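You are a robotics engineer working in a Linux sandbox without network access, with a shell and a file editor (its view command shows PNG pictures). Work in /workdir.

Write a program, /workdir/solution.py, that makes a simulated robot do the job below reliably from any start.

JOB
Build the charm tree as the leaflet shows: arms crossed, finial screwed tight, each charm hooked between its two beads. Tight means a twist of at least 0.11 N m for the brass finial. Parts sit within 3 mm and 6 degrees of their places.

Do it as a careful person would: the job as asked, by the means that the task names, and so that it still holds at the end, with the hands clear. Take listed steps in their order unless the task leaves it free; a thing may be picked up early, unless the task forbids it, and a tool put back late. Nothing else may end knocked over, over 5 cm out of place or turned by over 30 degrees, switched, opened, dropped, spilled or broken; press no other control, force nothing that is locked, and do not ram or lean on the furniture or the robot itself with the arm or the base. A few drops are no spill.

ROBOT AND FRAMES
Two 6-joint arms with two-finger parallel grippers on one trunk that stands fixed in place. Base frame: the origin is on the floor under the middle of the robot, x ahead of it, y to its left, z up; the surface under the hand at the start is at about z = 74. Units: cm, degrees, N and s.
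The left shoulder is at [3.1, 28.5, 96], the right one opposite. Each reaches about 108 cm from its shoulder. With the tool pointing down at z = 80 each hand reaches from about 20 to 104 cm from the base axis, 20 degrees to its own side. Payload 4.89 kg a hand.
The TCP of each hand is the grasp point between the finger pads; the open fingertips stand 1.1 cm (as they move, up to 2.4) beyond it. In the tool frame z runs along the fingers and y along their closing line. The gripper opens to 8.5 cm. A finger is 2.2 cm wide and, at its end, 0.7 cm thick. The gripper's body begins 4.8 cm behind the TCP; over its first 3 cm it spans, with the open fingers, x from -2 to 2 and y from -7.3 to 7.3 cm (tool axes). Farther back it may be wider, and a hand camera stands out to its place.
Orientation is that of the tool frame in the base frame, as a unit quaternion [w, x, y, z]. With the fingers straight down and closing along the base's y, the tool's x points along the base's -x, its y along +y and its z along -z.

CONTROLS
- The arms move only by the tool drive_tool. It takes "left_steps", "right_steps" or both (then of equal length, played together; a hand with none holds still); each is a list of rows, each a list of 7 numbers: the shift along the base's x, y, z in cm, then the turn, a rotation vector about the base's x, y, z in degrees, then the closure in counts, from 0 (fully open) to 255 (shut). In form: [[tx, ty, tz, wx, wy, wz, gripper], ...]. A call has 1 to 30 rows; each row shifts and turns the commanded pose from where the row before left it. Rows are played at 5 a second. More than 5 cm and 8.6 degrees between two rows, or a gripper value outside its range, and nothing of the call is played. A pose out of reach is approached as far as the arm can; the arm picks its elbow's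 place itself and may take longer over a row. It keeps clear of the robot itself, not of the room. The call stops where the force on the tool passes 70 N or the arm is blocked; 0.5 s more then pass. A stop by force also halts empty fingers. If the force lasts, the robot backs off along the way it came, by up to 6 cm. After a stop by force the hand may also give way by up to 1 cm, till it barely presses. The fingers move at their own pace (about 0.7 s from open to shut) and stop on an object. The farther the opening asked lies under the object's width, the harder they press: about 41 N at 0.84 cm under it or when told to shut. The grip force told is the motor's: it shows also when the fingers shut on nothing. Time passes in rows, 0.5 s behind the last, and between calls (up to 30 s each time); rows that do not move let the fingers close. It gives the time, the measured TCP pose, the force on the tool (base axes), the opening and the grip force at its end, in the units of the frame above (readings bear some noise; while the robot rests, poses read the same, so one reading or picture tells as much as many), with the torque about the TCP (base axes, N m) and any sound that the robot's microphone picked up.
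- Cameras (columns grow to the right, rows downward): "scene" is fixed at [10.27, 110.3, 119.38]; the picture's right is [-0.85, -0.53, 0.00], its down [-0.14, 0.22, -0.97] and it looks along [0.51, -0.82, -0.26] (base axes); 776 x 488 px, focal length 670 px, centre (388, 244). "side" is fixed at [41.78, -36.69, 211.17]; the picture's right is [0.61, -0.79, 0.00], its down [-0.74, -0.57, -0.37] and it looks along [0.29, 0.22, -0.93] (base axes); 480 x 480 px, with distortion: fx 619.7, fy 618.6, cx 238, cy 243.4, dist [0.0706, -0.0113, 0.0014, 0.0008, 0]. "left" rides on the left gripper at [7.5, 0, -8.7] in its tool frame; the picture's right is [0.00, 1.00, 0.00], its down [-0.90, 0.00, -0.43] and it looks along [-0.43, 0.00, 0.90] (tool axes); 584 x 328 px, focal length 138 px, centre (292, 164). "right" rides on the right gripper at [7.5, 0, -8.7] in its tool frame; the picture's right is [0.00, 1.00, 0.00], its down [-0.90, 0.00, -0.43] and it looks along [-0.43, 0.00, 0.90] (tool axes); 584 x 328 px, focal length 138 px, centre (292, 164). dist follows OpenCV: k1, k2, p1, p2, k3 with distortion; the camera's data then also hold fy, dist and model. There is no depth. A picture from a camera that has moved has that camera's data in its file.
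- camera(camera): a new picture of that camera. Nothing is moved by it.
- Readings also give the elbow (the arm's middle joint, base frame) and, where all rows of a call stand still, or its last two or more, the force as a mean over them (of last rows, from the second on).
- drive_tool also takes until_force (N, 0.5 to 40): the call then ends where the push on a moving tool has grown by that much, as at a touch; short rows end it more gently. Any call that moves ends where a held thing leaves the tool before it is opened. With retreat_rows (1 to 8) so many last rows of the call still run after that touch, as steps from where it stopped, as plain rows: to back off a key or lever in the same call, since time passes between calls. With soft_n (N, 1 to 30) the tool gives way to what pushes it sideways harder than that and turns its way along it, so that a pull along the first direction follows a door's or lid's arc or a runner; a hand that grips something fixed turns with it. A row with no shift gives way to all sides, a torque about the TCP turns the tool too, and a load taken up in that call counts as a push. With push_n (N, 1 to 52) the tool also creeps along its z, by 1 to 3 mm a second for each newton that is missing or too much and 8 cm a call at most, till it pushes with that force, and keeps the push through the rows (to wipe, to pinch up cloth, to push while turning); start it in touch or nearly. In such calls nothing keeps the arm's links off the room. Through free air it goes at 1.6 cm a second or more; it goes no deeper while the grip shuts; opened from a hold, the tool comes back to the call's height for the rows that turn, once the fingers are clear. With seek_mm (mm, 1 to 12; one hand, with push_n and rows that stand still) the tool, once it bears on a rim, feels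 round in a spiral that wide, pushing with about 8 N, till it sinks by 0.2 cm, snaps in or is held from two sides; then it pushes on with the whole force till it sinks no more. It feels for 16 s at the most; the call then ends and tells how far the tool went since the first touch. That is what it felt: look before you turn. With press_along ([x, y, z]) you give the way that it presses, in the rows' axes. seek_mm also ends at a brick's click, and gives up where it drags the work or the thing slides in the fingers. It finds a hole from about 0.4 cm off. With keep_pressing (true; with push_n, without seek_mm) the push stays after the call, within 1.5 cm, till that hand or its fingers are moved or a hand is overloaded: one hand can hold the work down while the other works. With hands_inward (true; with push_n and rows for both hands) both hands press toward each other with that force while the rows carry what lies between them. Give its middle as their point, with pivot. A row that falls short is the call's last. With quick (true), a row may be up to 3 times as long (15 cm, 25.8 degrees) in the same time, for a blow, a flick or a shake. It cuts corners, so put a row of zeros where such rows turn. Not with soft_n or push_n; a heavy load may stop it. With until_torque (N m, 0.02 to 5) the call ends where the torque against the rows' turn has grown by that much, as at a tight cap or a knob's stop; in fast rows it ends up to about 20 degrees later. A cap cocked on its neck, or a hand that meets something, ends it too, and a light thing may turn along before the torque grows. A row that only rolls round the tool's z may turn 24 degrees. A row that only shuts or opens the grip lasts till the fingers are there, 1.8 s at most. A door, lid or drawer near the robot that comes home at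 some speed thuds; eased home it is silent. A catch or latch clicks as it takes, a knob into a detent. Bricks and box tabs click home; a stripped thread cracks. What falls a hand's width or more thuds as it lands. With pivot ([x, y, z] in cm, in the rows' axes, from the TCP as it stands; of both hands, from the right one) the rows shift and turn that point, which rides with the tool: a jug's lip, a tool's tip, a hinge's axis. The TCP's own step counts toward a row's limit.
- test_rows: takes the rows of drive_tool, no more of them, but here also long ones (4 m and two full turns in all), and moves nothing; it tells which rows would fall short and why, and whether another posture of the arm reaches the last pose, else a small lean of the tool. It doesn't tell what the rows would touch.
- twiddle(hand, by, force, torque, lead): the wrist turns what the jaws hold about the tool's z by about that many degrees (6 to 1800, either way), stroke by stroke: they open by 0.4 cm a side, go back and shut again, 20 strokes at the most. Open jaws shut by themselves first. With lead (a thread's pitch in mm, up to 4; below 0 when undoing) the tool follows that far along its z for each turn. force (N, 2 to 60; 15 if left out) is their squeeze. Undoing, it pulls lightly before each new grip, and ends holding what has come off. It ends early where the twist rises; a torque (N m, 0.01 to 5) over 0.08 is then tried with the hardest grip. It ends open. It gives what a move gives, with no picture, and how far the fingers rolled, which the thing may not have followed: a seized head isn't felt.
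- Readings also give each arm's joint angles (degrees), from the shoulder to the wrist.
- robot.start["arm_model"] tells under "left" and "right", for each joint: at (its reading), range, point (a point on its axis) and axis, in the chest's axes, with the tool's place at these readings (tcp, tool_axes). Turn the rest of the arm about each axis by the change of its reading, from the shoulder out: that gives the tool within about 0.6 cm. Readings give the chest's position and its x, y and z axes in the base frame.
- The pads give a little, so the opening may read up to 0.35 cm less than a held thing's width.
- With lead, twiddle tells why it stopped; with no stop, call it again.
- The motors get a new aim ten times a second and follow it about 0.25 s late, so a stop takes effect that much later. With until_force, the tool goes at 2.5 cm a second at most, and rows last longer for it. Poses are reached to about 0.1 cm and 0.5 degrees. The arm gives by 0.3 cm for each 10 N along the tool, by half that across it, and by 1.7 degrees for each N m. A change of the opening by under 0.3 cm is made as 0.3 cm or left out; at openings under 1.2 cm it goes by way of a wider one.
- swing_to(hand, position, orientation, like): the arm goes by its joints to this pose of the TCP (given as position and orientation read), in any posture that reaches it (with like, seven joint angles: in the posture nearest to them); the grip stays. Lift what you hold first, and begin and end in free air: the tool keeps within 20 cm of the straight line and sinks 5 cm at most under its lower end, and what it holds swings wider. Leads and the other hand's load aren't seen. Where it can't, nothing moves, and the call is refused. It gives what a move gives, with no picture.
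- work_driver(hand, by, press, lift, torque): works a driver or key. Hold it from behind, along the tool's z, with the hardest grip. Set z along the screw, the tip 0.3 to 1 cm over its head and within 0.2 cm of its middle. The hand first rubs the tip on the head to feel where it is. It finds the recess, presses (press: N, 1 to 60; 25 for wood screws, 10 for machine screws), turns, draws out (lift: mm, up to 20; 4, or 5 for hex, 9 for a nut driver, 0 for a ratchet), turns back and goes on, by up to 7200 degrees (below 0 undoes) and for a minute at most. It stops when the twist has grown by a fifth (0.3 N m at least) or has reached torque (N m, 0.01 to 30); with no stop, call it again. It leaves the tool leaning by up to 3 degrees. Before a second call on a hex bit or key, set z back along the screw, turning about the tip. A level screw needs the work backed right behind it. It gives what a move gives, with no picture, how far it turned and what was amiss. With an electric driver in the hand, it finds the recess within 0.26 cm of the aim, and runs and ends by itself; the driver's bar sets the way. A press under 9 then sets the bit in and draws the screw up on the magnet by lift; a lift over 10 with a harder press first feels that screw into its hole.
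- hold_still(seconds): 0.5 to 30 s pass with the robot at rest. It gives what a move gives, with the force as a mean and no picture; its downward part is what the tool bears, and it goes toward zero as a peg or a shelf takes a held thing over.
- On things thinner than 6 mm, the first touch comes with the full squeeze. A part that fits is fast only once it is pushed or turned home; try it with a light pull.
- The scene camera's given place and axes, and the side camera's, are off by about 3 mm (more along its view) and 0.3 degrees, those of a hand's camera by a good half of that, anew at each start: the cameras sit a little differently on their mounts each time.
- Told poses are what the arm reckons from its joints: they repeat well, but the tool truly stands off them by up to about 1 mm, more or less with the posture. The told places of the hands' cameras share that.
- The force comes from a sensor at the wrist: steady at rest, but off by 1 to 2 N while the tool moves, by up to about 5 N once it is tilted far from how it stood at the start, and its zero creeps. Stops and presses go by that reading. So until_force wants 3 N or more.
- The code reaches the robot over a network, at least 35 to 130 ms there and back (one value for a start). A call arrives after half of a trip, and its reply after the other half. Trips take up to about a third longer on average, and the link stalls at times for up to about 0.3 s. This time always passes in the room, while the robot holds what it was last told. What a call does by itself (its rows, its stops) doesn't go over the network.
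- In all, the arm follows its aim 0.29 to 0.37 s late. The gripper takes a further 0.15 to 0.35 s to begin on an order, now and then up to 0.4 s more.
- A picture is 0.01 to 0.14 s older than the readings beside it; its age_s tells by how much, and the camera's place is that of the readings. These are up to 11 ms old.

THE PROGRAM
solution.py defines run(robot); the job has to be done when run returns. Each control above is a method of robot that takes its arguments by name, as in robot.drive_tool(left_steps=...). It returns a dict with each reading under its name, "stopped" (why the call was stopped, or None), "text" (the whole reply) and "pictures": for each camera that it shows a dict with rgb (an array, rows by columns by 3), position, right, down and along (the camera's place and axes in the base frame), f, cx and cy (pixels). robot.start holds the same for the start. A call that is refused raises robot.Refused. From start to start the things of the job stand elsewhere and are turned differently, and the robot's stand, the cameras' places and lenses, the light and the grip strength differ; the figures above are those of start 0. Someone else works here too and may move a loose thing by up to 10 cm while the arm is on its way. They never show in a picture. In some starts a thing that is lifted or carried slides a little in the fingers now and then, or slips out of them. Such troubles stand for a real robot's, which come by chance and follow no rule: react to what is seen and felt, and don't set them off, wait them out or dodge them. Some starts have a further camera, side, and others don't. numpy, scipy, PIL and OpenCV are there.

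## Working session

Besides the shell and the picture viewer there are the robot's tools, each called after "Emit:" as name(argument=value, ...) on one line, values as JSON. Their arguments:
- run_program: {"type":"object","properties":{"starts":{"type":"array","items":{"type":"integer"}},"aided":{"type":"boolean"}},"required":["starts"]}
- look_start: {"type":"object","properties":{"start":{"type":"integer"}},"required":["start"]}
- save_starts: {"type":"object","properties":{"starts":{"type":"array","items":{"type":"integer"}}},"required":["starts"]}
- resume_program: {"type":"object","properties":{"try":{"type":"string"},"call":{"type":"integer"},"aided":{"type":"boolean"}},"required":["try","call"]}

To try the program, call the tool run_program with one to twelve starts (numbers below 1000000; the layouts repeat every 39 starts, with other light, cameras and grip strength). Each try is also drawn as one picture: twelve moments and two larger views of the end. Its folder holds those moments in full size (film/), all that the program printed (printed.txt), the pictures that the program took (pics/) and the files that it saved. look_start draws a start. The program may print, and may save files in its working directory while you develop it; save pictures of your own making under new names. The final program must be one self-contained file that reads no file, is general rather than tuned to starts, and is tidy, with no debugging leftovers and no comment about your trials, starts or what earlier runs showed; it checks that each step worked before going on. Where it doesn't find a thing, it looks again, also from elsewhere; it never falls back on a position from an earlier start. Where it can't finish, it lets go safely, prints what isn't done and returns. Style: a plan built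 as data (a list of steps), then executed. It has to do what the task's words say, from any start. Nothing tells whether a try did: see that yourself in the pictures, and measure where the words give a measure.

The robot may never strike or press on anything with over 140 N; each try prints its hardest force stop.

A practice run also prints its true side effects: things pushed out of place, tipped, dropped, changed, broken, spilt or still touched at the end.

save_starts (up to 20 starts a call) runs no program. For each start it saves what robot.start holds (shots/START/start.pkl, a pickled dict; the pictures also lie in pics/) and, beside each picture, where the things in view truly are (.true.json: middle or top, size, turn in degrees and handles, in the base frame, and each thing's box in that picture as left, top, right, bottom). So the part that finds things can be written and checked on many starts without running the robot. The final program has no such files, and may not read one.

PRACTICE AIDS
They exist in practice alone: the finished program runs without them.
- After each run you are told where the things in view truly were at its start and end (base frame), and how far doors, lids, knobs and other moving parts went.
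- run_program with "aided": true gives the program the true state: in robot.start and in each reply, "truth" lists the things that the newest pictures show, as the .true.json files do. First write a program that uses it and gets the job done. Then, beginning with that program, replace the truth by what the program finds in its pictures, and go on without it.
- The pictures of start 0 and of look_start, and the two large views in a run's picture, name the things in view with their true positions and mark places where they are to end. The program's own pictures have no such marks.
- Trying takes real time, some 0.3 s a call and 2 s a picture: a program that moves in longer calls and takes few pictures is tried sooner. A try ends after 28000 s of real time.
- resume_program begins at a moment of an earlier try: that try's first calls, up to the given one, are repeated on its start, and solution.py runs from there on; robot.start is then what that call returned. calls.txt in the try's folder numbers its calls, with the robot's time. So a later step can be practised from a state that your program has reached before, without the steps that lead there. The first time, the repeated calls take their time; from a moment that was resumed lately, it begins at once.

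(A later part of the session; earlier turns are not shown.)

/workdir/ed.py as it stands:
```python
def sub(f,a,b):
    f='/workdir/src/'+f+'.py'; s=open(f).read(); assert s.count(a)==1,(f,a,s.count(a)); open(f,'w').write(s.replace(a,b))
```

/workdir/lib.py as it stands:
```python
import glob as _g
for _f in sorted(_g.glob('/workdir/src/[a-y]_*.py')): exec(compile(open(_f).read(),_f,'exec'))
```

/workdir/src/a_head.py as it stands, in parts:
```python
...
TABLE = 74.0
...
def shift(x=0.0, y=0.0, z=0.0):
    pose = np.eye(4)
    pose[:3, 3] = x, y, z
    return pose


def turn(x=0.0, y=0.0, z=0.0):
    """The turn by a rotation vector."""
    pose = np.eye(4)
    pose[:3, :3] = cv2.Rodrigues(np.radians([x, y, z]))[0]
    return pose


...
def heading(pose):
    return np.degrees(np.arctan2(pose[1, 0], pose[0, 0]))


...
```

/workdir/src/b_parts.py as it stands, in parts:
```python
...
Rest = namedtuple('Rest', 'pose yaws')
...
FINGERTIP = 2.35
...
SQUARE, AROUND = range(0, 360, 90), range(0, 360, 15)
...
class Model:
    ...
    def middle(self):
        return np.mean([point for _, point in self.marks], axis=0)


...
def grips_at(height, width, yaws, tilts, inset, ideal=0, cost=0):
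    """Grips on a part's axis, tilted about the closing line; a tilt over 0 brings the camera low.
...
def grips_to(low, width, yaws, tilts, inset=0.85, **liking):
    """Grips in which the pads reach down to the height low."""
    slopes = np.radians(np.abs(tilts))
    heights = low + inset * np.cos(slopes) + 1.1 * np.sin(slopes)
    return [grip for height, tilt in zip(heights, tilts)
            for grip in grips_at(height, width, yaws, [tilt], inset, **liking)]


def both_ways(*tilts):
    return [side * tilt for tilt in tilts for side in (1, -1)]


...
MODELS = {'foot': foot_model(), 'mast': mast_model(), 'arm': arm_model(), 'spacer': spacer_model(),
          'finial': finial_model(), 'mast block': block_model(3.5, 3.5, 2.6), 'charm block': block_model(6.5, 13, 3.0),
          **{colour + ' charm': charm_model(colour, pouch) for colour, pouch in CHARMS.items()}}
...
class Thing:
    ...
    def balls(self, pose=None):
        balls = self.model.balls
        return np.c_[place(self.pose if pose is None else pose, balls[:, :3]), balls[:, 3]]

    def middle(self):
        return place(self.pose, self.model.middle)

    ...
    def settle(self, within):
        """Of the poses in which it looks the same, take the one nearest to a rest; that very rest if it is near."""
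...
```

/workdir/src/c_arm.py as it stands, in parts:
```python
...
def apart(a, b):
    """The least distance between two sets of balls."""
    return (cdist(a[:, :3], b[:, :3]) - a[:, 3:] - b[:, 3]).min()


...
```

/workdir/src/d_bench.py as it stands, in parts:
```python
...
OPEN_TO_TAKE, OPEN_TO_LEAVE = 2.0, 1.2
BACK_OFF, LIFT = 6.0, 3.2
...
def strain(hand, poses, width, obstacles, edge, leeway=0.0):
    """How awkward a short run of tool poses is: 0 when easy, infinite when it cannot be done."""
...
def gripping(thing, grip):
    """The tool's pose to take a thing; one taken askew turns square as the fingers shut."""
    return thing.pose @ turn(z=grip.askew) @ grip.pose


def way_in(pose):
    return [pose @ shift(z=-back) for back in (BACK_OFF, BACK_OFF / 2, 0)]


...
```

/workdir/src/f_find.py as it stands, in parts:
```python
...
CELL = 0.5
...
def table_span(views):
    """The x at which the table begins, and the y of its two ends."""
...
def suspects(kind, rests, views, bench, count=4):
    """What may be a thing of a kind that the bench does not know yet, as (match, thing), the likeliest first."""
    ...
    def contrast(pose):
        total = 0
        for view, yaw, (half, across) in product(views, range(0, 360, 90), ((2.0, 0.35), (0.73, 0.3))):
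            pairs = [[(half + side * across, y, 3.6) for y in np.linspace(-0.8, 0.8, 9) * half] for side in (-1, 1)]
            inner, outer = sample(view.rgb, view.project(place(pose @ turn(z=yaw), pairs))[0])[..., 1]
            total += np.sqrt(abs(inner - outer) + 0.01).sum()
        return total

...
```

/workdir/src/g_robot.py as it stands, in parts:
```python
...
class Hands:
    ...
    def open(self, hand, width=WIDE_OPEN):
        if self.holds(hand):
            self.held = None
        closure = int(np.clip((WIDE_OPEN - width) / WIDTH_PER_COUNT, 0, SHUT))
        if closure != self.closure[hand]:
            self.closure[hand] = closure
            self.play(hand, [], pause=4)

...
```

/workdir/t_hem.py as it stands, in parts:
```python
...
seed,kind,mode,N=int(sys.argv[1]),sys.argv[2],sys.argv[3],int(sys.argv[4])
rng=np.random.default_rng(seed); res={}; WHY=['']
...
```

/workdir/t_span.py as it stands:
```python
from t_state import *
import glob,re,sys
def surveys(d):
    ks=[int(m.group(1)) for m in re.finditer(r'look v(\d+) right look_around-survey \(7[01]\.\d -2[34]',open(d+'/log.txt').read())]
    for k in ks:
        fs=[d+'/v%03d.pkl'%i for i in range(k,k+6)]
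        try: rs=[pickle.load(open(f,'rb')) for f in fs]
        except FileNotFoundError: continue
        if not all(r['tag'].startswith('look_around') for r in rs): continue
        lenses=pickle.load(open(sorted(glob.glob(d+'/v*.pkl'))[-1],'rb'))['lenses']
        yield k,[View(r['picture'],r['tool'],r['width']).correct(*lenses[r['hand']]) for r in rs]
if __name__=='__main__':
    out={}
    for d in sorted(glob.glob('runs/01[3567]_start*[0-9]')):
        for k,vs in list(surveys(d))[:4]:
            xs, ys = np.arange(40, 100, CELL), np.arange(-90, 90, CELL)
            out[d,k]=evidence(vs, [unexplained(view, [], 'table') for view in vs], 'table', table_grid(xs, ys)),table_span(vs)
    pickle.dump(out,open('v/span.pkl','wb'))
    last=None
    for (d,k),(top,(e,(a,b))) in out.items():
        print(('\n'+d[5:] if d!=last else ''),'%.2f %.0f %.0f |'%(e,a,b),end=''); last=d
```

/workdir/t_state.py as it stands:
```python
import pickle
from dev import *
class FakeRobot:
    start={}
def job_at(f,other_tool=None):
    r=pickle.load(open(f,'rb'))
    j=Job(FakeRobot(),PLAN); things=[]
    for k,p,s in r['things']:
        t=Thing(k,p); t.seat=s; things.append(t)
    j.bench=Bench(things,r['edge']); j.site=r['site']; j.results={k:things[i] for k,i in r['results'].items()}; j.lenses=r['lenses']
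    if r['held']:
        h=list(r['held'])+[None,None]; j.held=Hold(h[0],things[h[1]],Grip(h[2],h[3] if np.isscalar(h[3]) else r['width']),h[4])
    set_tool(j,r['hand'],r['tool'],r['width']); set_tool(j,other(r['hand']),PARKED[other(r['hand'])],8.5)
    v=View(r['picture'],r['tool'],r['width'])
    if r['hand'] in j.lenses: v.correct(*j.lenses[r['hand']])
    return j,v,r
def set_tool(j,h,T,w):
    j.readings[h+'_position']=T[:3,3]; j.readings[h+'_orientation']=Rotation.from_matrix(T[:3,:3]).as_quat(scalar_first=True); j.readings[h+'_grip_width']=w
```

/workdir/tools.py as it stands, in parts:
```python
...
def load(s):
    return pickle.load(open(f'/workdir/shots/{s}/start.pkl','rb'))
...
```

```bash
cd /workdir && python3 - <<'E'
from ed import sub
sub('f_find','''    """The x at which the table begins, and the y of its two ends."""''','''    """The x at which the table begins, and the y of the two ends of that edge."""''')
sub('f_find','''    along = np.percentile(top[near + 2:near + 30], 60, axis=0)
    return xs[near] + CELL / 2, ys[along > along.max() / 2][[0, -1]]
''','''    contrast = top[near + 2:near + 8].max(0) - top[max(near - 6, 0):near + 1].min(0)
    sums = np.cumsum(contrast - contrast.max() / 3)
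    return xs[near] + CELL / 2, (ys[ys < 0][sums[ys < 0].argmin()], ys[ys > 0][sums[ys > 0].argmax()])
''')
E
cat > t_span4.py <<'E'
from t_span import *
import os,json
E=json.load(open('edges.json')); L=[]
for d in sorted(glob.glob('runs/0[123]*_start*[0-9]')):
    if not os.path.exists(d+'/log.txt') or d<'runs/013': continue
    for k,vs in list(surveys(d))[:3]:
        e,(a,b)=table_span(vs); L.append((e-E[str(int(d.split('start')[1])%39)],b-a))
L=np.array(L); print(len(L),L.min(0),L.max(0))
E
python3 t_span4.py
cat > t_343.py <<'E'
from t_span import *
import time
np.set_printoptions(precision=1,suppress=True,linewidth=200)
for d in ('runs/031_start343','runs/030_start294'):
  for k0,_ in list(surveys(d))[-3:]:
    js=[job_at(f'{d}/v{i:03d}.pkl') for i in range(k0,k0+12)]
    views=[x[1] for x in js]
    j=js[-1][0]; b=j.bench; b.ends=table_span(views[:6])[1]
    k='arm'
    t0=time.time()
    sus=suspects(k,[Rest(shift(z=up)@p,y) for up in (0,1.6,2.8) for p,y in MODELS[k].rests],views,b,16)
    print(d,k0,b.ends,'%.1fs'%(time.time()-t0),[t['centre'] for t in js[4][2]['truth'] if 'arm' in t['name'] and 'charm' not in t['name']])
    for m,th in sus[:6]: print('  %.2f'%m,th.middle(),'%.0f'%heading(th.pose))
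E
python3 t_343.py; cat t_cover.py t_hem.py
```

```text
279 [ -0.75 121.5 ] [  0.25 123.  ]
runs/031_start343 150 (np.float64(-61.5), np.float64(61.0)) 14.8s [[75.9, 0.0, 90.8], [74.6, 6.4, 76.2]]
  0.23 [74.7  6.5 76.3] 129
  0.18 [75.1  6.7 74.7] 129
  0.16 [74.4  6.1 77.5] 128
  0.08 [ 80.5 -22.2  74.7] 13
  0.07 [ 83.3 -21.6  74.7] 13
  0.06 [71.5 10.6 74.7] 127
runs/031_start343 174 (np.float64(-61.5), np.float64(61.0)) 14.6s [[75.9, 0.0, 90.8], [74.6, 6.4, 76.2]]
  0.23 [74.7  6.5 76.3] 129
  0.17 [75.1  6.8 74.7] 129
  0.16 [74.4  6.1 77.5] 128
  0.08 [ 80.9 -22.1  74.7] 13
  0.06 [ 75.5 -23.4  74.7] 13
  0.06 [ 83.9 -21.4  74.7] 13
runs/031_start343 198 (np.float64(-61.5), np.float64(61.0)) 14.7s [[75.9, 0.0, 90.8], [74.6, 6.4, 76.2]]
  0.23 [74.7  6.4 76.3] 129
  0.17 [75.   6.8 74.7] 129
  0.15 [74.4  6.1 77.5] 128
  0.08 [ 78.1 -22.8  74.7] 13
  0.06 [ 83.2 -21.6  74.7] 13
  0.06 [71.5 10.6 74.7] 127
runs/030_start294 179 (np.float64(-51.5), np.float64(70.5)) 16.7s [[76.1, 9.0, 90.8], [80.7, 10.7, 76.3]]
  0.45 [80.7 10.6 76.3] 90
  0.18 [80.5 10.1 77.5] 90
  0.16 [80.7  5.  76.3] 91
  0.12 [80.7 16.2 76.3] 90
  0.09 [78.9 -7.3 74.7] 15
  0.07 [83.  -6.2 74.7] 15
runs/030_start294 203 (np.float64(-51.5), np.float64(70.5)) 18.0s [[76.1, 9.0, 90.8], [80.7, 10.7, 76.3]]
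  0.46 [80.7 10.6 76.3] 90
  0.21 [80.5 10.5 77.5] 90
  0.16 [80.7  4.9 76.3] 91
  0.12 [80.6 16.2 76.3] 90
  0.09 [78.9 -7.2 74.7] 15
  0.08 [82.5 -6.4 74.7] 15
runs/030_start294 227 (np.float64(-51.5), np.float64(70.5)) 17.9s [[76.1, 9.0, 90.8], [80.7, 10.7, 76.3]]
  0.44 [80.7 10.6 76.3] 90
  0.20 [80.4 10.5 77.5] 90
  0.16 [80.7  5.  76.3] 91
  0.11 [80.6 16.2 76.3] 90
  0.09 [79.  -7.2 74.7] 15
  0.07 [82.6 -6.4 74.7] 15
# can a part that lies at a random place near its way be brought to the tree?
from t_state import *
import glob,time,sys
np.set_printoptions(precision=1,suppress=True,linewidth=200)
rng=np.random.default_rng(int(sys.argv[1])); T0=time.time(); res={}; WHY=['']
def plan(j,step,thing,depth=0):
    goals=goals_for(step,j.frame(step.on))
    if next(j.bench.transfers([thing],goals,step.way),None): return depth
    if depth==3: WHY[0]+=' loops'; return None
    tr=next(j.bench.transfers([thing],j.bench.stopovers(thing,j.site,goals,step.way),SETTING,True),None)
    if not tr:
        G=[*thing.model.grips,*thing.rescues()]; goals=j.bench.resting_places(thing,j.site)
        ok=[(h,g) for h in HANDS for g in G if j.bench.taking(h,thing,g)<np.inf]
        reach=sum(not np.isnan(ARMS[h].joints(way_in(gripping(thing,g)))).any() for h in HANDS for g in G)
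        bare=sum(Bench([thing],j.bench.edge).taking(h,thing,g)<np.inf for h in HANDS for g in G)
        WHY[0]+=f' depth {depth} reach {reach} bare {bare} takes {len(ok)} goals {len(goals)}'
        return None
    thing.pose=tr.goal; thing.settle(np.inf); WHY[0]+=' ->%.0f,%.0f lean %.0f'%(*thing.middle()[:2],lean(thing.pose))
    return plan(j,step,thing,depth+1)
for d in rng.permutation(sorted(glob.glob('runs/013_start*[0-9]'))):
    seen=set()
    for f in sorted(glob.glob(d+'/v[0-9]*.pkl')):
        r=pickle.load(open(f,'rb'))
        if not r['tag'].startswith('build_in') or not r['held'] or time.time()-T0>480: continue
        j,v,r=job_at(f); step=j.undone()[0]; thing=j.held.thing; j.held=None
        if step.name in seen or (len(sys.argv)>2 and sys.argv[2] not in step.kind) or ('charm' in step.kind and rng.random()<.6): continue
        seen.add(step.name); site=j.frame('foot')
        src=next(t for t in job_at(f[:-7]+'%03d.pkl'%(int(f[-7:-4])-1))[0].bench.things if t.kind==thing.kind and t.seat is None).pose[:2,3]
        for rest in [thing.model.rests[-1]]+([thing.model.rests[1]] if 'charm' in step.kind else []):
            while 1:
                p=src+(site[:2,3]-src)*rng.random()+rng.normal(0,5,2)
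                thing.pose=shift(*p,TABLE)@turn(z=rng.uniform(0,360))@rest.pose@turn(z=rng.uniform(0,360) if thing.kind not in('mast','arm') else 0)
                if apart(thing.balls(),j.bench.balls([thing]))>.5 and thing.balls()[:,0].min()>j.bench.edge: break
            thing.settle(.35)
            room=apart(thing.balls(),j.bench.balls([thing])); where=thing.middle(); ln=lean(thing.pose); hd=heading(thing.pose@turn(y=-90))
            WHY[0]=''; t0=time.time(); n=plan(j,step,thing)
            WHY[0]+=' %.0fs'%(time.time()-t0); key=thing.kind.split()[-1]+(' lying' if ln>10 else ' upright'); res.setdefault(key,[]).append(n); res.setdefault('time',[]).append(int(time.time()-t0)//5*5)
            if n is None: print(f[5:],step.name,where,'lean %.0f axis %.0f room %.1f from tree %.1f'%(ln,hd,room,norm(where[:2]-site[:2,3])),WHY[0],flush=True)
for k,a in res.items(): print(k,Counter(a))
# can a part that lies (hemmed in or not) be brought to the tree?  usage: seed kind mode n
from t_state import *
import glob,time,sys
np.set_printoptions(precision=1,suppress=True,linewidth=200)
seed,kind,mode,N=int(sys.argv[1]),sys.argv[2],sys.argv[3],int(sys.argv[4])
rng=np.random.default_rng(seed); res={}; WHY=['']
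def plan(j,step,thing,depth=0):
    goals=goals_for(step,j.frame(step.on))
    if next(j.bench.transfers(thing,goals,step.way),None): return depth
    if depth==4: WHY[0]+=' loops'; return None
    tr=next(j.bench.transfers(thing,j.bench.stopovers(thing,j.site,goals,step.way),SETTING,True),None)
    if not tr:
        for each in j.bench.neighbours(thing):
            t2=next(j.bench.transfers(each,j.bench.resting_places(each,j.site),SETTING,True),None)
            if t2:
                each.pose=t2.goal; each.settle(np.inf); WHY[0]+=' aside '+each.kind
                return plan(j,step,thing,depth+1)
        G=[*thing.model.grips,*thing.rescues()]; goals=j.bench.resting_places(thing,j.site)
        ok=[(h,g) for h in HANDS for g in G if j.bench.taking(h,thing,g)<np.inf]
        reach=sum(not np.isnan(ARMS[h].joints(way_in(gripping(thing,g)))).any() for h in HANDS for g in G)
        bare=sum(Bench([thing],j.bench.edge).taking(h,thing,g)<np.inf for h in HANDS for g in G)
        WHY[0]+=f' depth {depth} reach {reach} bare {bare} takes {len(ok)} goals {len(goals)}'
        return None
    thing.pose=tr.goal; thing.settle(np.inf); WHY[0]+=' ->%.0f,%.0f lean %.0f'%(*thing.middle()[:2],lean(thing.pose))
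    return plan(j,step,thing,depth+1)
dirs=sorted(glob.glob('runs/021_start*[0-9]')+glob.glob('runs/019_start*[0-9]'))
states=[]
for d in dirs:
    for f in sorted(glob.glob(d+'/v[0-9]*.pkl')):
        r=pickle.load(open(f,'rb'))
        if r['tag'].startswith('build_in') and r['held'] and kind in r['things'][r['held'][1]][0]:
            states.append(f)
            if 'charm' not in kind: break
for n in range(N):
    f=states[rng.integers(len(states))]
    j,v,r=job_at(f); step=j.undone()[0]; thing=j.held.thing; j.held=None; site=j.frame('foot')
    src=next(t for t in job_at(f[:-7]+'%03d.pkl'%(int(f[-7:-4])-1))[0].bench.things if t.kind==thing.kind and t.seat is None).pose[:2,3]
    rest=thing.model.rests[-1].pose
    if kind=='finial': rest=[lying(1.1,1.7,(),128),lying(1.5,1.7,(),85)][rng.integers(2)].pose
    others=j.bench.balls([thing])
    while 1:
        p=src+(site[:2,3]-src)*rng.random()+rng.normal(0,6,2)
        thing.pose=shift(*p,TABLE)@turn(z=rng.uniform(0,360))@rest@turn(z=rng.uniform(0,360) if thing.kind not in('mast','arm') else 0)
        if not(apart(thing.balls(),others)>.3 and thing.balls()[:,0].min()>j.bench.edge): continue
        if mode=='free': break
        d=np.cross(thing.pose[:3,2],(0,0,1)); d/=norm(d)*rng.choice((-1,1))
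        for k in range(150):
            thing.pose=shift(*(0.1*d))@thing.pose
            if apart(thing.balls(),others)<0.1: break
        else: continue
        if thing.balls()[:,0].min()>j.bench.edge: break
    thing.settle(.35)
    near=min((t for t in j.bench.things if t is not thing),key=lambda t:apart(t.balls(),thing.balls()))
    room=apart(thing.balls(),others); where=thing.middle(); ln=lean(thing.pose); hd=heading(thing.pose@turn(y=-90))
    WHY[0]=''; t0=time.time(); m=plan(j,step,thing)
    print('OK ' if m is not None else 'BAD',m,f[5:],step.name,where,'lean %.0f axis %.0f room %.1f'%(ln,hd,room),near.kind,'from tree %.1f'%norm(where[:2]-site[:2,3]),WHY[0],'%.0fs'%(time.time()-t0),flush=True)
```

```bash
cd /workdir && cat dev.py | head -20; (timeout 280 python3 t_hem.py 1 charm hem 30 > /tmp/h_base_hem.txt &  timeout 280 python3 t_hem.py 2 charm free 30 > /tmp/h_base_free.txt; wait); cut -c1-200 /tmp/h_base_hem.txt | sed 's/021_start//;s/019_start//'; echo; cut -c1-200 /tmp/h_base_free.txt| sed 's/021_start//;s/019_start//'
```

```text
from lib import *
import tools
KINDS={'round black foot':'foot','red mast':'mast','beaded arm':'arm','red spacer':'spacer','brass finial':'finial','mast block':'mast block','charm block':'charm block','yellow pouch charm':'yellow charm','red ball charm':'red charm','green pouch charm':'green charm','blue ball charm':'blue charm'}
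def true_thing(t):
    k=KINDS[t['name']]; c=t['centre']; z=c[2]-t['size'][2]/2
    if k.endswith('charm'): z+=10.0
    return Thing(k,shift(c[0],c[1],z)@turn(z=t['yaw']))
def true_bench(s,edge):
    return Bench([true_thing(t) for t in tools.truth(s) if t['name'] in KINDS],edge)
import json
EDGES={int(k):v for k,v in json.load(open('/workdir/edges.json')).items()}
def layout(s):
    b=true_bench(s%39,EDGES[s%39])
    if not b.all('mast block'): b.things.append(Thing('mast block',shift(z=-.7)@b.all('mast')[0].pose))
    if not b.all('charm block'):
        c=[t for t in b.things if t.kind.endswith('charm')]; p=np.mean([t.pose[:3,3] for t in c],0)
        b.things.append(Thing('charm block',shift(p[0],p[1],74)@turn(z=heading(c[0].pose))))
    return b
def tool_of(d,h):
    T=np.eye(4); T[:3,:3]=Rotation.from_quat(d[h+'_orientation'],scalar_first=True).as_matrix(); T[:3,3]=d[h+'_position']; return T
BAD None 190/v105.pkl second blue charm [91.4 -4.  75.9] lean 90 axis -14 room 0.0 charm block from tree 26.6  depth 0 reach 209 bare 132 takes 0 goals 180 1s
BAD None 168/v086.pkl first blue charm [82.6 -5.2 75.9] lean 90 axis 14 room 0.1 charm block from tree 17.7  depth 0 reach 275 bare 194 takes 0 goals 184 2s
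OK  2 218/v064.pkl first yellow charm [64.7  1.3 75.9] lean 90 axis -69 room 0.0 foot from tree 9.1  ->69,27 lean 90 ->65,27 lean 0 5s
OK  1 220/v050.pkl first yellow charm [83.6 -7.4 75.9] lean 90 axis -126 room 0.0 charm block from tree 14.4  ->74,26 lean 0 1s
BAD None 158/v088.pkl first green charm [77.3 -6.9 75.9] lean 90 axis 17 room 0.1 foot from tree 10.1  depth 0 reach 314 bare 240 takes 0 goals 180 1s
BAD None 158/v100.pkl first blue charm [76.7 -7.6 75.9] lean 90 axis -70 room 0.1 foot from tree 9.9  depth 0 reach 417 bare 305 takes 0 goals 180 1s
OK  2 163/v050.pkl first yellow charm [64.4 -5.8 75.9] lean 90 axis 13 room 0.1 charm block from tree 16.7  ->69,-30 lean 90 ->69,-28 lean 0 7s
OK  1 158/v070.pkl second yellow charm [ 77.3 -10.2  75.9] lean 90 axis 108 room 0.1 foot from tree 11.7  ->68,20 lean 0 3s
BAD None 190/v099.pkl first blue charm [ 76.1 -22.9  75.9] lean 90 axis -3 room 0.1 charm block from tree 32.8  depth 0 reach 281 bare 211 takes 0 goals 180 2s
OK  2 217/v092.pkl second blue charm [ 92.3 -17.9  75.9] lean 90 axis -27 room 0.1 charm block from tree 26.8  ->65,22 lean 90 ->69,22 lean 0 4s
BAD None 162/v086.pkl first blue charm [83.6  1.6 75.9] lean 90 axis -158 room 0.0 charm block from tree 17.3  depth 0 reach 299 bare 198 takes 0 goals 180 2s
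BAD None 220/v062.pkl first red charm [79.2 -5.3 75.9] lean 90 axis 79 room 0.1 foot from tree 9.4  depth 0 reach 366 bare 282 takes 0 goals 180 2s
OK  1 204/v062.pkl first red charm [75.2  4.6 75.9] lean 90 axis 78 room 0.0 foot from tree 11.3  ->70,30 lean 0 3s
OK  2 161/v062.pkl first red charm [69.5 -8.6 75.9] lean 90 axis -171 room 0.1 foot from tree 8.9  ->74,-39 lean 90 ->69,-42 lean 0 4s
OK  1 218/v082.pkl second red charm [65.4  0.8 75.9] lean 90 axis -74 room 0.0 foot from tree 8.9  ->69,-28 lean 0 3s
OK  1 162/v056.pkl second yellow charm [76.3  5.2 75.9] lean 90 axis -89 room 0.1 foot from tree 9.2  ->65,-27 lean 0 2s
OK  2 217/v080.pkl second green charm [66.1  6.2 75.9] lean 90 axis 19 room 0.1 foot from tree 8.9  ->64,-36 lean 90 ->69,22 lean 0 5s
BAD None 214/v050.pkl first yellow charm [74.   7.1 75.9] lean 90 axis -158 room 0.1 foot from tree 8.9  depth 0 reach 368 bare 268 takes 0 goals 180 2s
OK  4 217/v050.pkl first yellow charm [ 80.3 -12.   75.9] lean 90 axis 114 room 0.2 charm block from tree 14.4  aside yellow charm aside green charm ->75,-38 lean 90 ->75,-38 lean 0 9s
BAD None 215/v100.pkl second blue charm [ 77.6 -18.4  75.9] lean 90 axis -16 room 0.0 charm block from tree 17.2  depth 0 reach 283 bare 212 takes 0 goals 180 2s
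BAD None 213/v056.pkl second yellow charm [74.2 -0.  75.9] lean 90 axis -168 room 0.1 charm block from tree 15.0  aside red charm aside green charm depth 2 reach 348 bare 262 takes 0 goals 18
OK  1 212/v068.pkl second red charm [70.2  8.6 75.9] lean 90 axis -14 room 0.1 foot from tree 9.0  ->60,24 lean 0 2s
BAD None 170/v082.pkl second green charm [78.4  0.2 75.9] lean 90 axis -151 room 0.1 foot from tree 9.1  depth 0 reach 351 bare 250 takes 0 goals 174 2s
OK  1 189/v118.pkl second green charm [ 64.7 -14.3  75.9] lean 90 axis -27 room 0.1 charm block from tree 19.3  ->74,-42 lean 0 2s
OK  1 141/v081.pkl second red charm [ 99.2 -10.7  75.9] lean 90 axis -142 room 0.1 charm block from tree 28.4  ->70,-36 lean 0 1s
OK  1 218/v094.pkl second green charm [63.2 13.3 75.9] lean 90 axis -2 room 0.1 foot from tree 11.8  ->60,25 lean 0 3s
OK  1 158/v076.pkl first red charm [ 76.9 -11.6  75.9] lean 90 axis -46 room 0.1 charm block from tree 12.3  ->65,-38 lean 0 2s
OK  1 141/v081.pkl second red charm [ 86.1 -11.1  75.9] lean 90 axis 37 room 0.1 charm block from tree 17.2  ->65,24 lean 0 2s
BAD None 170/v058.pkl second yellow charm [84.9 -3.7 75.9] lean 90 axis 30 room 0.1 charm block from tree 16.3  depth 0 reach 270 bare 194 takes 0 goals 174 2s
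BAD None 220/v074.pkl first green charm [79.3 -4.6 75.9] lean 90 axis -162 room 0.1 foot from tree 9.1  depth 0 reach 333 bare 225 takes 0 goals 180 2s

OK  1 217/v056.pkl second yellow charm [ 90.3 -12.4  75.9] lean 90 axis 15 room 3.6 charm block from tree 21.6  ->60,24 lean 0 2s
OK  1 168/v050.pkl first yellow charm [81.4 -0.1 75.9] lean 90 axis 21 room 3.9 foot from tree 14.3  ->69,27 lean 0 2s
OK  1 221/v068.pkl second red charm [ 89.2 -16.4  75.9] lean 90 axis 164 room 3.2 charm block from tree 17.3  ->71,16 lean 0 1s
OK  1 204/v121.pkl second blue charm [70.9 19.2 75.9] lean 90 axis 19 room 4.0 foot from tree 15.0  ->70,30 lean 0 2s
OK  1 215/v088.pkl second green charm [ 75.7 -12.7  75.9] lean 90 axis 93 room 0.3 foot from tree 11.6  ->60,22 lean 0 2s
OK  1 211/v050.pkl first yellow charm [62.2 -5.1 75.9] lean 90 axis -92 room 1.5 foot from tree 10.8  ->69,22 lean 0 2s
OK  1 213/v099.pkl second green charm [81.8 17.  75.9] lean 90 axis -144 room 1.5 foot from tree 14.3  ->74,34 lean 0 2s
BAD None 213/v050.pkl first yellow charm [81.   1.7 75.9] lean 90 axis -24 room 1.6 charm block from tree 17.7  aside yellow charm depth 1 reach 299 bare 218 takes 0 goals 183 3s
OK  1 215/v076.pkl second red charm [ 85.1 -18.4  75.9] lean 90 axis 109 room 0.3 charm block from tree 22.3  ->69,-42 lean 0 2s
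OK  1 211/v086.pkl first blue charm [ 91.7 -10.8  75.9] lean 90 axis -161 room 2.6 charm block from tree 21.4  ->74,-39 lean 0 1s
OK  1 212/v062.pkl first red charm [ 97.4 -19.2  75.9] lean 90 axis 109 room 4.1 charm block from tree 35.1  ->60,21 lean 0 2s
OK  1 196/v071.pkl first red charm [ 83.9 -10.   75.9] lean 90 axis 37 room 1.6 foot from tree 11.2  ->70,18 lean 0 1s
OK  1 163/v092.pkl second blue charm [85.3  1.9 75.9] lean 90 axis 119 room 6.4 charm block from tree 19.3  ->69,33 lean 0 2s
OK  1 221/v092.pkl second blue charm [68.3  7.8 75.9] lean 90 axis 159 room 5.2 foot from tree 15.6  ->68,20 lean 0 2s
BAD None 204/v080.pkl second green charm [90.4  4.1 75.9] lean 90 axis -1 room 0.7 foot from tree 10.2  depth 0 reach 204 bare 131 takes 0 goals 174 1s
OK  2 211/v086.pkl first blue charm [ 78.  -11.4  75.9] lean 90 axis 50 room 1.8 charm block from tree 11.3  ->65,22 lean 90 ->69,22 lean 0 5s
OK  2 213/v105.pkl first blue charm [69.5  3.8 75.9] lean 90 axis 34 room 0.9 foot from tree 9.9  ->68,-27 lean 90 ->65,-24 lean 0 4s
OK  1 158/v064.pkl first yellow charm [78.  -9.1 75.9] lean 90 axis -49 room 0.7 foot from tree 11.7  ->65,-36 lean 0 2s
BAD None 170/v052.pkl first yellow charm [80.2 -1.8 75.9] lean 90 axis -24 room 0.9 foot from tree 11.7  aside yellow charm depth 1 reach 317 bare 242 takes 0 goals 177 4s
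OK  1 215/v088.pkl second green charm [ 73.  -14.   75.9] lean 90 axis 44 room 1.0 charm block from tree 11.1  ->66,-39 lean 0 2s
OK  0 196/v071.pkl first red charm [ 82.7 -11.   75.9] lean 90 axis 84 room 1.3 foot from tree 10.3  0s
OK  1 217/v080.pkl second green charm [ 81.1 -11.8  75.9] lean 90 axis 127 room 1.1 foot from tree 14.6  ->60,22 lean 0 2s
BAD None 218/v088.pkl first green charm [82.7 -1.2 75.9] lean 90 axis 28 room 2.8 red charm from tree 12.8  depth 0 reach 294 bare 213 takes 0 goals 180 2s
OK  1 161/v050.pkl first yellow charm [82.7 -3.4 75.9] lean 90 axis 127 room 3.4 foot from tree 15.2  ->69,22 lean 0 2s
OK  2 196/v065.pkl second yellow charm [ 91.2 -17.6  75.9] lean 90 axis 167 room 4.4 charm block from tree 20.8  ->68,28 lean 90 ->70,18 lean 0 5s
OK  1 220/v062.pkl first red charm [ 96.1 -11.8  75.9] lean 90 axis 55 room 1.8 charm block from tree 27.0  ->65,22 lean 0 1s
BAD None 211/v086.pkl first blue charm [82.  -1.5 75.9] lean 90 axis -63 room 0.7 foot from tree 9.6  depth 0 reach 338 bare 251 takes 0 goals 180 2s
OK  2 218/v094.pkl second green charm [61.1  4.3 75.9] lean 90 axis 78 room 2.6 foot from tree 11.6  ->69,-28 lean 90 ->69,28 lean 0 8s
OK  2 141/v075.pkl first red charm [89.7 -7.4 75.9] lean 90 axis 162 room 4.7 foot from tree 18.2  ->70,-37 lean 90 ->70,-36 lean 0 5s
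BAD None 170/v082.pkl second green charm [80.9 -1.9 75.9] lean 90 axis -11 room 1.9 foot from tree 12.2  depth 0 reach 283 bare 214 takes 0 goals 174 2s
```

```bash
cd /workdir && python3 - <<'E'
from ed import sub
sub('b_parts','''    return Model(solids, balls, marks, rests, (0,), grips_to(-0.9, 1.9, (90, 270), range(-30, 31, 5)),
                 stands=[shift(z=10.0)])
''','''    rescues = [grip for height, width, yaws in ((-9.0, 1.1, AROUND), (0, 1.9, (90, 270)), (0, 0.7, (0, 180)))
               for grip in grips_at(height, width, yaws, both_ways(50, 70, 90, 110, 130), 0.6, 90, 7)]
    return Model(solids, balls, marks, rests, (0,), grips_to(-0.9, 1.9, (90, 270), range(-30, 31, 5)),
                 rescues, [shift(z=10.0)])
''')
sub('b_parts','''a charm is then taken by its round body, from any side."""''','''a charm may also be taken by its round body, from any side."""''')
sub('b_parts','''pivot, grips = shift(z=FINGERTIP - 0.9), []''','''pivot, grips = shift(z=FINGERTIP - 0.9), list(self.model.rescues)''')
sub('d_bench','''    def taking(self, hand, thing, grip):
        """The strain of reaching for a thing and lifting it."""
        pose = gripping(thing, grip)
        return strain(hand, way_in(pose) + [shift(z=LIFT) @ pose], grip.width + OPEN_TO_TAKE, self.balls(), self.edge)
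''','''    def lift(self, thing):
        """How far to lift a thing at first: less than usual where a charm hangs over it."""
        hanging = self.balls([each for each in self.things if each.seat is None or not each.kind.endswith('charm')])
        return next((up for up in (LIFT, 2.4, 1.7) if apart(thing.balls() + (0, 0, up, 0), hanging) > 0.6), 1.0)

    def taking(self, hand, thing, grip):
        """The strain of reaching for a thing and lifting it."""
        pose = gripping(thing, grip)
        poses = way_in(pose) + [shift(z=self.lift(thing)) @ pose]
        return strain(hand, poses, grip.width + OPEN_TO_TAKE, self.balls(), self.edge)
''')
sub('h_job','''shift(z=LIFT) @ gripping(thing, grip)''','''shift(z=self.bench.lift(thing)) @ gripping(thing, grip)''')
sub('h_job','''        height = thing.middle()[2] + LIFT
''','''        height = thing.middle()[2] + self.bench.lift(thing)
''')
E
cat lib.py; (timeout 280 python3 t_hem.py 1 charm hem 30 > /tmp/h_hem.txt &  timeout 280 python3 t_hem.py 2 charm free 30 > /tmp/h_free.txt; wait); for f in /tmp/h_hem.txt /tmp/h_free.txt; do grep -c OK $f; grep BAD $f | cut -c1-200; done
```

```text
import glob as _g
for _f in sorted(_g.glob('/workdir/src/[a-y]_*.py')): exec(compile(open(_f).read(),_f,'exec'))
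21
BAD None 019_start168/v086.pkl first blue charm [82.6 -5.2 75.9] lean 90 axis 14 room 0.1 charm block from tree 17.7  depth 0 reach 393 bare 236 takes 0 goals 184 3s
BAD None 019_start158/v088.pkl first green charm [77.3 -6.9 75.9] lean 90 axis 17 room 0.1 foot from tree 10.1  depth 0 reach 454 bare 284 takes 0 goals 180 3s
BAD None 019_start158/v100.pkl first blue charm [76.7 -7.6 75.9] lean 90 axis -70 room 0.1 foot from tree 9.9  depth 0 reach 579 bare 355 takes 0 goals 180 3s
BAD None 019_start190/v099.pkl first blue charm [ 76.1 -22.9  75.9] lean 90 axis -3 room 0.1 charm block from tree 32.8  depth 0 reach 415 bare 251 takes 0 goals 180 3s
BAD None 019_start162/v086.pkl first blue charm [83.6  1.6 75.9] lean 90 axis -158 room 0.0 charm block from tree 17.3  depth 0 reach 402 bare 227 takes 0 goals 180 3s
BAD None 021_start220/v062.pkl first red charm [79.2 -5.3 75.9] lean 90 axis 79 room 0.1 foot from tree 9.4  depth 0 reach 537 bare 322 takes 0 goals 180 3s
BAD None 021_start215/v100.pkl second blue charm [ 77.6 -18.4  75.9] lean 90 axis -16 room 0.0 charm block from tree 17.2  depth 0 reach 425 bare 260 takes 0 goals 180 3s
BAD None 019_start170/v058.pkl second yellow charm [84.9 -3.7 75.9] lean 90 axis 30 room 0.1 charm block from tree 16.3  depth 0 reach 398 bare 241 takes 0 goals 174 2s
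BAD None 021_start220/v074.pkl first green charm [79.3 -4.6 75.9] lean 90 axis -162 room 0.1 foot from tree 9.1  depth 0 reach 458 bare 249 takes 0 goals 180 3s
25
BAD None 021_start213/v050.pkl first yellow charm [81.   1.7 75.9] lean 90 axis -24 room 1.6 charm block from tree 17.7  aside yellow charm depth 1 reach 428 bare 256 takes 0 goals 183 5s
BAD None 021_start204/v080.pkl second green charm [90.4  4.1 75.9] lean 90 axis -1 room 0.7 foot from tree 10.2  depth 0 reach 299 bare 167 takes 0 goals 174 2s
BAD None 019_start170/v052.pkl first yellow charm [80.2 -1.8 75.9] lean 90 axis -24 room 0.9 foot from tree 11.7  aside yellow charm depth 1 reach 443 bare 280 takes 0 goals 177 5s
BAD None 021_start218/v088.pkl first green charm [82.7 -1.2 75.9] lean 90 axis 28 room 2.8 red charm from tree 12.8  depth 0 reach 421 bare 263 takes 0 goals 180 3s
BAD None 021_start211/v086.pkl first blue charm [82.  -1.5 75.9] lean 90 axis -63 room 0.7 foot from tree 9.6  depth 0 reach 508 bare 306 takes 0 goals 180 3s
```

```bash
cd /workdir && python3 - <<'E'
s=open('t_hem.py').read()
a=s.index("    while 1:\n"); b=s.index("    thing.settle(.35)")
s=s[:a]+'''    while 1:
        r=rng.uniform(2.5,9); yaw=rng.uniform(0,360); al=rng.normal(0,3)
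        thing.pose=shift(*site[:2,3],TABLE)@turn(z=yaw)@shift(al,r,0.7)@turn(y=rng.normal(0,4))@turn(x=rng.choice([0,0,90,rng.uniform(-40,40)]))@shift(z=-.7)
        for k in range(40):
            B=thing.balls()
            if apart(B,others)>-.1 and (B[:,2]-B[:,3]).min()>TABLE-.1: break
            thing.pose=shift(z=.1)@thing.pose
        if k<22 and thing.balls()[:,0].min()>j.bench.edge: break
'''+s[b:]
s=s.replace("kind in r['things'][r['held'][1]][0]","kind==r['things'][r['held'][1]][0]").replace("            if 'charm' not in kind: break\n","")
open('t_onfoot.py','w').write(s)
E
(timeout 280 python3 t_onfoot.py 1 arm hem 25 > /tmp/o1.txt &  timeout 280 python3 t_onfoot.py 2 arm hem 25 > /tmp/o2.txt; wait); cat /tmp/o1.txt /tmp/o2.txt | cut -c1-190 | sed 's/021_start//;s/019_start//'; cat src/z_hem.py
```

```text
OK  1 190/v036.pkl upper arm [72.5 11.6 76.8] lean 90 axis -166 room -0.1 foot from tree 4.9  ->70,36 lean 0 2s
OK  1 170/v038.pkl upper arm [69.2  7.2 76.2] lean 1 axis -86 room -0.1 foot from tree 3.8  ->70,34 lean 0 2s
OK  1 161/v036.pkl upper arm [76.6 -0.7 75. ] lean 27 axis -6 room 0.4 foot from tree 8.8  ->74,-41 lean 0 2s
OK  1 169/v024.pkl lower arm [ 77.8 -11.3  75.4] lean 90 axis 123 room 0.1 foot from tree 8.0  ->74,-47 lean 0 2s
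OK  1 212/v024.pkl lower arm [74.5  3.  76.4] lean 11 axis -159 room -0.1 foot from tree 7.2  ->78,30 lean 0 2s
OK  1 215/v044.pkl upper arm [61.1 -3.6 76.3] lean 7 axis -92 room -0.0 foot from tree 6.8  ->69,24 lean 0 3s
OK  0 158/v024.pkl lower arm [75.6 -4.1 76.1] lean 24 axis 18 room -0.1 foot from tree 7.6  0s
OK  1 214/v024.pkl lower arm [64.  11.2 76.4] lean 21 axis 4 room -0.1 foot from tree 4.6  ->69,-30 lean 0 2s
OK  1 162/v036.pkl upper arm [70.9 16.2 76.6] lean 90 axis -148 room 0.1 foot from tree 7.8  ->69,36 lean 0 2s
OK  1 170/v026.pkl lower arm [70.5 10.1 76.5] lean 15 axis 176 room -0.1 foot from tree 3.7  ->83,27 lean 0 2s
OK  1 205/v024.pkl lower arm [86.8 -5.4 74.7] lean 0 axis -81 room 0.2 foot from tree 8.9  ->84,-46 lean 0 1s
OK  0 220/v024.pkl lower arm [75.7 -5.5 76. ] lean 4 axis 0 room -0.1 foot from tree 7.8  0s
OK  0 162/v024.pkl lower arm [73.5 11.6 76.3] lean 2 axis 169 room -0.0 foot from tree 5.9  0s
OK  1 162/v024.pkl lower arm [72.4  0.9 74.7] lean 0 axis -135 room 0.5 foot from tree 9.2  ->68,-30 lean 0 2s
OK  1 189/v049.pkl lower arm [76.9  2.7 74.7] lean 0 axis -133 room -0.1 foot from tree 9.0  ->81,22 lean 0 2s
OK  1 190/v024.pkl lower arm [72.4 10.  76.6] lean 5 axis 102 room -0.1 foot from tree 4.4  ->70,-32 lean 0 2s
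OK  1 204/v024.pkl lower arm [87.4  4.9 76.1] lean 1 axis 11 room -0.0 foot from tree 7.8  ->70,-30 lean 0 1s
OK  0 212/v036.pkl upper arm [61.  -1.7 76.3] lean 3 axis -81 room -0.0 foot from tree 7.2  0s
OK  1 214/v024.pkl lower arm [74.4 16.3 76.8] lean 90 axis -146 room -0.1 foot from tree 7.0  ->70,-30 lean 0 2s
OK  1 170/v026.pkl lower arm [74.6  4.8 76.4] lean 90 axis 126 room -0.0 foot from tree 3.1  ->69,-33 lean 0 1s
OK  1 161/v024.pkl lower arm [76.6 -0.5 76.8] lean 90 axis 144 room -0.1 mast block from tree 8.7  ->79,30 lean 0 2s
OK  1 212/v036.pkl upper arm [72.6  3.2 76.3] lean 1 axis 138 room -0.0 foot from tree 5.7  ->69,27 lean 0 2s
OK  1 215/v032.pkl lower arm [73.   0.8 76.7] lean 90 axis -109 room -0.1 foot from tree 7.3  ->74,-44 lean 0 1s
OK  1 162/v036.pkl upper arm [72.3  4.4 76.3] lean 1 axis -137 room -0.0 foot from tree 6.1  ->65,-27 lean 0 2s
OK  1 211/v036.pkl upper arm [77.8 -2.6 76.2] lean 0 axis -63 room -0.1 foot from tree 5.5  ->69,22 lean 0 2s
OK  1 217/v024.pkl lower arm [72.1  3.7 76.4] lean 2 axis -160 room -0.1 foot from tree 3.8  ->75,27 lean 0 3s
OK  1 162/v024.pkl lower arm [72.1  5.3 76.4] lean 37 axis 150 room -0.1 foot from tree 5.5  ->71,-33 lean 0 2s
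OK  1 212/v036.pkl upper arm [64.3  4.2 76.2] lean 31 axis -21 room -0.1 foot from tree 5.6  ->69,27 lean 0 2s
OK  1 214/v036.pkl upper arm [72.9 14.3 76.3] lean 3 axis -42 room -0.1 foot from tree 5.0  ->74,36 lean 0 2s
OK  0 190/v024.pkl lower arm [74.2  6.  76.3] lean 2 axis 34 room -0.0 foot from tree 6.8  0s
OK  0 190/v024.pkl lower arm [64.  12.6 76.3] lean 1 axis -109 room -0.0 foot from tree 5.5  0s
OK  1 161/v036.pkl upper arm [70.1  5.5 76.8] lean 90 axis -113 room -0.1 foot from tree 5.8  ->69,27 lean 0 2s
OK  1 163/v024.pkl lower arm [72.4 13.2 76.3] lean 0 axis 154 room -0.0 foot from tree 5.2  ->65,38 lean 0 3s
OK  1 141/v024.pkl lower arm [69.1 -1.4 76.4] lean 3 axis -104 room -0.0 foot from tree 4.0  ->74,-40 lean 0 3s
OK  1 168/v036.pkl upper arm [71.8 12.2 76.6] lean 11 axis -41 room 0.9 foot from tree 8.6  ->69,32 lean 0 1s
OK  1 214/v036.pkl upper arm [66.4 17.4 76.8] lean 32 axis -29 room -0.1 foot from tree 4.1  ->74,36 lean 0 2s
OK  1 217/v036.pkl upper arm [68.5 -5.2 76.2] lean 3 axis 139 room -0.1 foot from tree 6.6  ->69,22 lean 0 2s
OK  0 214/v024.pkl lower arm [73.1  9.7 76.4] lean 21 axis -47 room -0.1 foot from tree 6.4  0s
OK  1 162/v036.pkl upper arm [72.3  5.4 76.3] lean 1 axis 25 room -0.0 foot from tree 5.6  ->69,36 lean 0 2s
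OK  0 221/v024.pkl lower arm [71.2 -3.5 76.3] lean 3 axis 93 room -0.0 foot from tree 5.1  0s
OK  1 220/v036.pkl upper arm [75.4 -1.6 76.8] lean 4 axis -174 room -0.0 foot from tree 4.4  ->69,29 lean 0 2s
OK  1 213/v036.pkl upper arm [60.9 15.2 76.7] lean 90 axis -5 room -0.0 foot from tree 7.2  ->74,36 lean 0 1s
OK  1 213/v024.pkl lower arm [73.3 12.5 76.4] lean 11 axis 114 room -0.1 foot from tree 5.3  ->78,33 lean 0 3s
OK  0 162/v036.pkl upper arm [65.9 13.3 76.7] lean 3 axis -123 room -0.0 foot from tree 4.9  0s
OK  0 190/v036.pkl upper arm [66.5 16.1 76.2] lean 3 axis 65 room -0.1 foot from tree 7.2  0s
OK  0 169/v036.pkl upper arm [76.7  0.2 76.3] lean 6 axis 100 room -0.1 foot from tree 6.1  0s
OK  0 158/v024.pkl lower arm [62.   1.1 76.1] lean 3 axis 93 room -0.1 foot from tree 7.5  0s
OK  0 168/v036.pkl upper arm [62.5  5.8 76.8] lean 11 axis 85 room 0.0 foot from tree 5.6  0s
OK  1 212/v036.pkl upper arm [71.9 -4.4 76.4] lean 5 axis 9 room -0.1 foot from tree 5.8  ->74,-39 lean 0 2s
OK  1 190/v024.pkl lower arm [74.1 12.4 76.5] lean 25 axis -155 room -0.1 foot from tree 6.8  ->79,29 lean 0 3s


# dev only: lay the finial or spacer against a bulky thing, then let the normal recovery fetch it
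def run(robot):
    robot = _Robot(robot)
    job = Job(robot, PLAN); job.review()

    def retry(what, action):
        for _ in range(4):
            try:
                return action()
            except Setback as e:
                _L(job, '!! SETBACK', what, e); print(what, e)
                job.unload(); job.review()
        raise SystemExit

    def lay(k, kind, rest):
        part = job.bench.loose(kind)[0]
        for stage in ([1, 2] if rest == 2 else [1]):
            pose = part.model.rests[stage].pose
            if abs(lean(part.pose) - lean(pose)) > 20 and not (stage == 1 and lean(part.pose) > 110):
                spots = job.bench.free_spots(5, [part], lambda x, y: abs(x - 70) + 0.2 * abs(abs(y) - 22), 4)
                job.move(part, [(shift(x, y, TABLE) @ turn(z=yaw) @ pose, c) for c, x, y in spots for yaw in range(0, 360, 30)])
        bulky = job.bench.all(['mast block', 'foot', 'mast block', 'foot', 'charm block'][(k + int(job.bench.edge)) % 5])[0]
        attitude = shift(*-part.middle()[:2], 0) @ part.pose
        for attempt in range(12):
            goals = []
            for _ in range(6):
                yaw = rng.uniform(0, 360) if bulky.kind == 'foot' else heading(bulky.pose) + 90 * rng.integers(4)
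                out, along = turn(z=yaw)[:3, 0], turn(z=yaw)[:3, 1] * rng.uniform(-2, 2) * (bulky.kind != 'foot')
                spin = turn(z=yaw + 90 + 180 * rng.integers(2) + rng.uniform(-25, 25) - heading(attitude @ turn(y=-90)))
                for far in np.arange(18, 0, -0.05):
                    goal = shift(*(far * out + along + (*bulky.pose[:2, 3], 0))) @ spin @ attitude
                    if apart(part.balls(goal), bulky.balls()) < 0.5:
                        break
                if part.balls(goal)[:, 0].min() > job.bench.edge + 3:
                    goals.append((goal, rng.uniform(0, 3)))
            transfer = job.choose(part, goals, SETTING, rescue=True)
            if transfer:
                job.take(transfer); job.set_down(goals)
                _L(job, '== LAID', k, kind, bulky.kind, _r(part.middle(), 1), 'lean %.0f' % lean(part.pose))
                return
        _L(job, '== NOT LAID', k, kind, bulky.kind)

    def recover(step):
        job.undone = lambda: [step]
        job.fetch(step, job.site)
        part = job.held.thing
        goal = job.aim(goals_for(step, job.site), step.way)
        job.go(job.held.hand, job.tool_for(goal @ step.way[0]))
        job.gauge_grip(job.look(job.held.hand))
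        _L(job, '== FETCHED', _err(job, part)); print('fetched', _err(job, part))
        job.set_down(job.bench.resting_places(part, job.site))

    with suppress(SystemExit):
        retry('foot', lambda: PLAN[0].action(job, PLAN[0]))
        rng = np.random.default_rng(int(abs(job.site[1, 3]) * 100 + job.bench.edge))
        for k, (kind, rest) in enumerate([('finial', 2), ('spacer', 1), ('finial', 1), ('spacer', 1)]):
            retry('lay', lambda: lay(k, kind, rest))
            job.handled = job.bench.loose(kind)[0]; job.unload(); job.review()
            retry('recover', lambda: recover(next(s for s in PLAN if s.name == kind)))
    for hand in HANDS: job.park(hand)
```

```bash
cd /workdir && cat > t_dropstat.py <<'E'
import re,glob,json,numpy as np
E=json.load(open('edges.json'))
rows=[]
for f in sorted(glob.glob('runs/0*_start*/log.txt')):
    L=open(f).read().split('\n'); e=E[str(int(f.split('start')[1].split('/')[0])%39)]
    for i,l in enumerate(L):
        m=re.search(r'DROP ([a-z ]+?) (travel|lift) (\d+) (\d+) \(([-\d. ]+)\)',l)
        if not m: continue
        k=m.group(1); p=np.array(m.group(5).split(),float); end=None
        for l2 in L[i:]:
            m2=re.search(r'study True \w+ \([-\d. ]+\) \(([-\d. ]+)\) '+k+r' err .* lean ([\d.]+)',l2)
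            if m2: end=np.array(m2.group(1).split(),float); ln=float(m2.group(2)); break
            if re.search('survey \d+ things',l2): lost=k in l2.split('[')[1]; break
        rows.append((k.split()[-1],p[2],f[5:-8],k,p[0]-e,p,end,None if end is None else ln, end is None and lost))
for r in sorted(rows,key=lambda r:r[:2]):
    if r[0] in('charm',): print('%-14s %-13s z %.0f edge+%.0f'%(r[2],r[3],r[1],r[4]),'LOST' if r[8] else 'same' if r[6] is None else 'moved %s lean %.0f'%(np.round(r[6][:2]-r[5][:2]),r[7]))
for kind in ('finial','spacer','arm','mast'):
    print(kind,[('%.0f'%r[1],'LOST' if r[8] else 0 if r[6] is None else int(np.hypot(*(r[6][:2]-r[5][:2])))) for r in sorted(rows,key=lambda r:r[:2]) if r[0]==kind])
E
python3 t_dropstat.py 2>/dev/null
```

```text
016_start36    red charm     z 79 edge+32 moved [-30.  50.] lean 114
031_start328   red charm     z 79 edge+7 moved [-1. 42.] lean 0
031_start334   green charm   z 79 edge+20 moved [-14.  -8.] lean 0
030_start290   yellow charm  z 80 edge+23 moved [ 0. -0.] lean 0
016_start19    red charm     z 81 edge+8 moved [ 0. -0.] lean 0
017_start38    blue charm    z 81 edge+28 moved [-0.  0.] lean 0
030_start275   red charm     z 81 edge+6 moved [ 0. -0.] lean 0
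017_start27    green charm   z 82 edge+13 moved [0. 0.] lean 0
030_start304   red charm     z 84 edge+24 moved [ 0. -0.] lean 0
016_start35    red charm     z 87 edge+24 moved [-0. -0.] lean 0
017_start27    red charm     z 88 edge+8 moved [0. 0.] lean 0
031_start313   green charm   z 89 edge+22 moved [ 0. -0.] lean 0
031_start322   red charm     z 89 edge+0 LOST
031_start319   red charm     z 90 edge+12 moved [2. 4.] lean 82
017_start26    blue charm    z 90 edge+7 moved [20. -8.] lean 0
030_start297   red charm     z 91 edge+26 moved [ 0. -0.] lean 0
030_start307   green charm   z 91 edge+19 moved [ 2. -6.] lean 122
016_start36    green charm   z 92 edge+20 moved [-0. -0.] lean 0
016_start35    green charm   z 92 edge+13 moved [ 4. -6.] lean 124
030_start283   blue charm    z 92 edge+28 moved [ 0. -0.] lean 0
016_start18    blue charm    z 92 edge+14 moved [1. 1.] lean 0
031_start316   yellow charm  z 93 edge+12 moved [1. 0.] lean 0
017_start26    green charm   z 93 edge+9 moved [ 0. -3.] lean 49
017_start20    yellow charm  z 94 edge+16 moved [-4. -6.] lean 124
017_start25    yellow charm  z 95 edge+7 moved [0. 0.] lean 0
031_start294   yellow charm  z 95 edge+16 moved [ 0. -0.] lean 0
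017_start23    red charm     z 96 edge+21 moved [7. 1.] lean 100
016_start35    yellow charm  z 99 edge+15 moved [-2.  6.] lean 88
031_start331   blue charm    z 99 edge+15 moved [ 1. -2.] lean 70
017_start22    red charm     z 100 edge+19 moved [  1. -10.] lean 101
031_start340   green charm   z 102 edge+16 moved [-11.  -7.] lean 82
030_start286   yellow charm  z 102 edge+10 moved [ 8. -9.] lean 70
031_start325   blue charm    z 105 edge+15 moved [0. 3.] lean 101
031_start337   yellow charm  z 107 edge+7 LOST
finial [('82', 0), ('83', 0), ('86', 0), ('91', 8), ('95', 0), ('96', 3), ('98', 0), ('99', 12), ('102', 7), ('102', 0), ('103', 33), ('104', 31)]
spacer [('76', 74), ('79', 0), ('82', 4), ('84', 3), ('84', 0), ('85', 0), ('86', 0), ('86', 0), ('88', 0), ('90', 0), ('92', 0), ('95', 0), ('98', 0), ('100', 0), ('101', 17), ('101', 29), ('102', 11)]
arm [('75', 8), ('76', 16), ('83', 0), ('84', 0), ('84', 2), ('86', 0), ('88', 4), ('88', 0), ('90', 0), ('91', 'LOST'), ('91', 0), ('94', 0), ('95', 0), ('96', 3), ('96', 0), ('97', 5), ('98', 'LOST'), ('100', 'LOST'), ('100', 'LOST')]
mast [('86', 27), ('86', 76), ('90', 0), ('90', 0), ('91', 0), ('91', 10), ('91', 0), ('91', 0), ('92', 11), ('92', 0), ('92', 0), ('92', 0), ('92', 0), ('92', 12)]
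```

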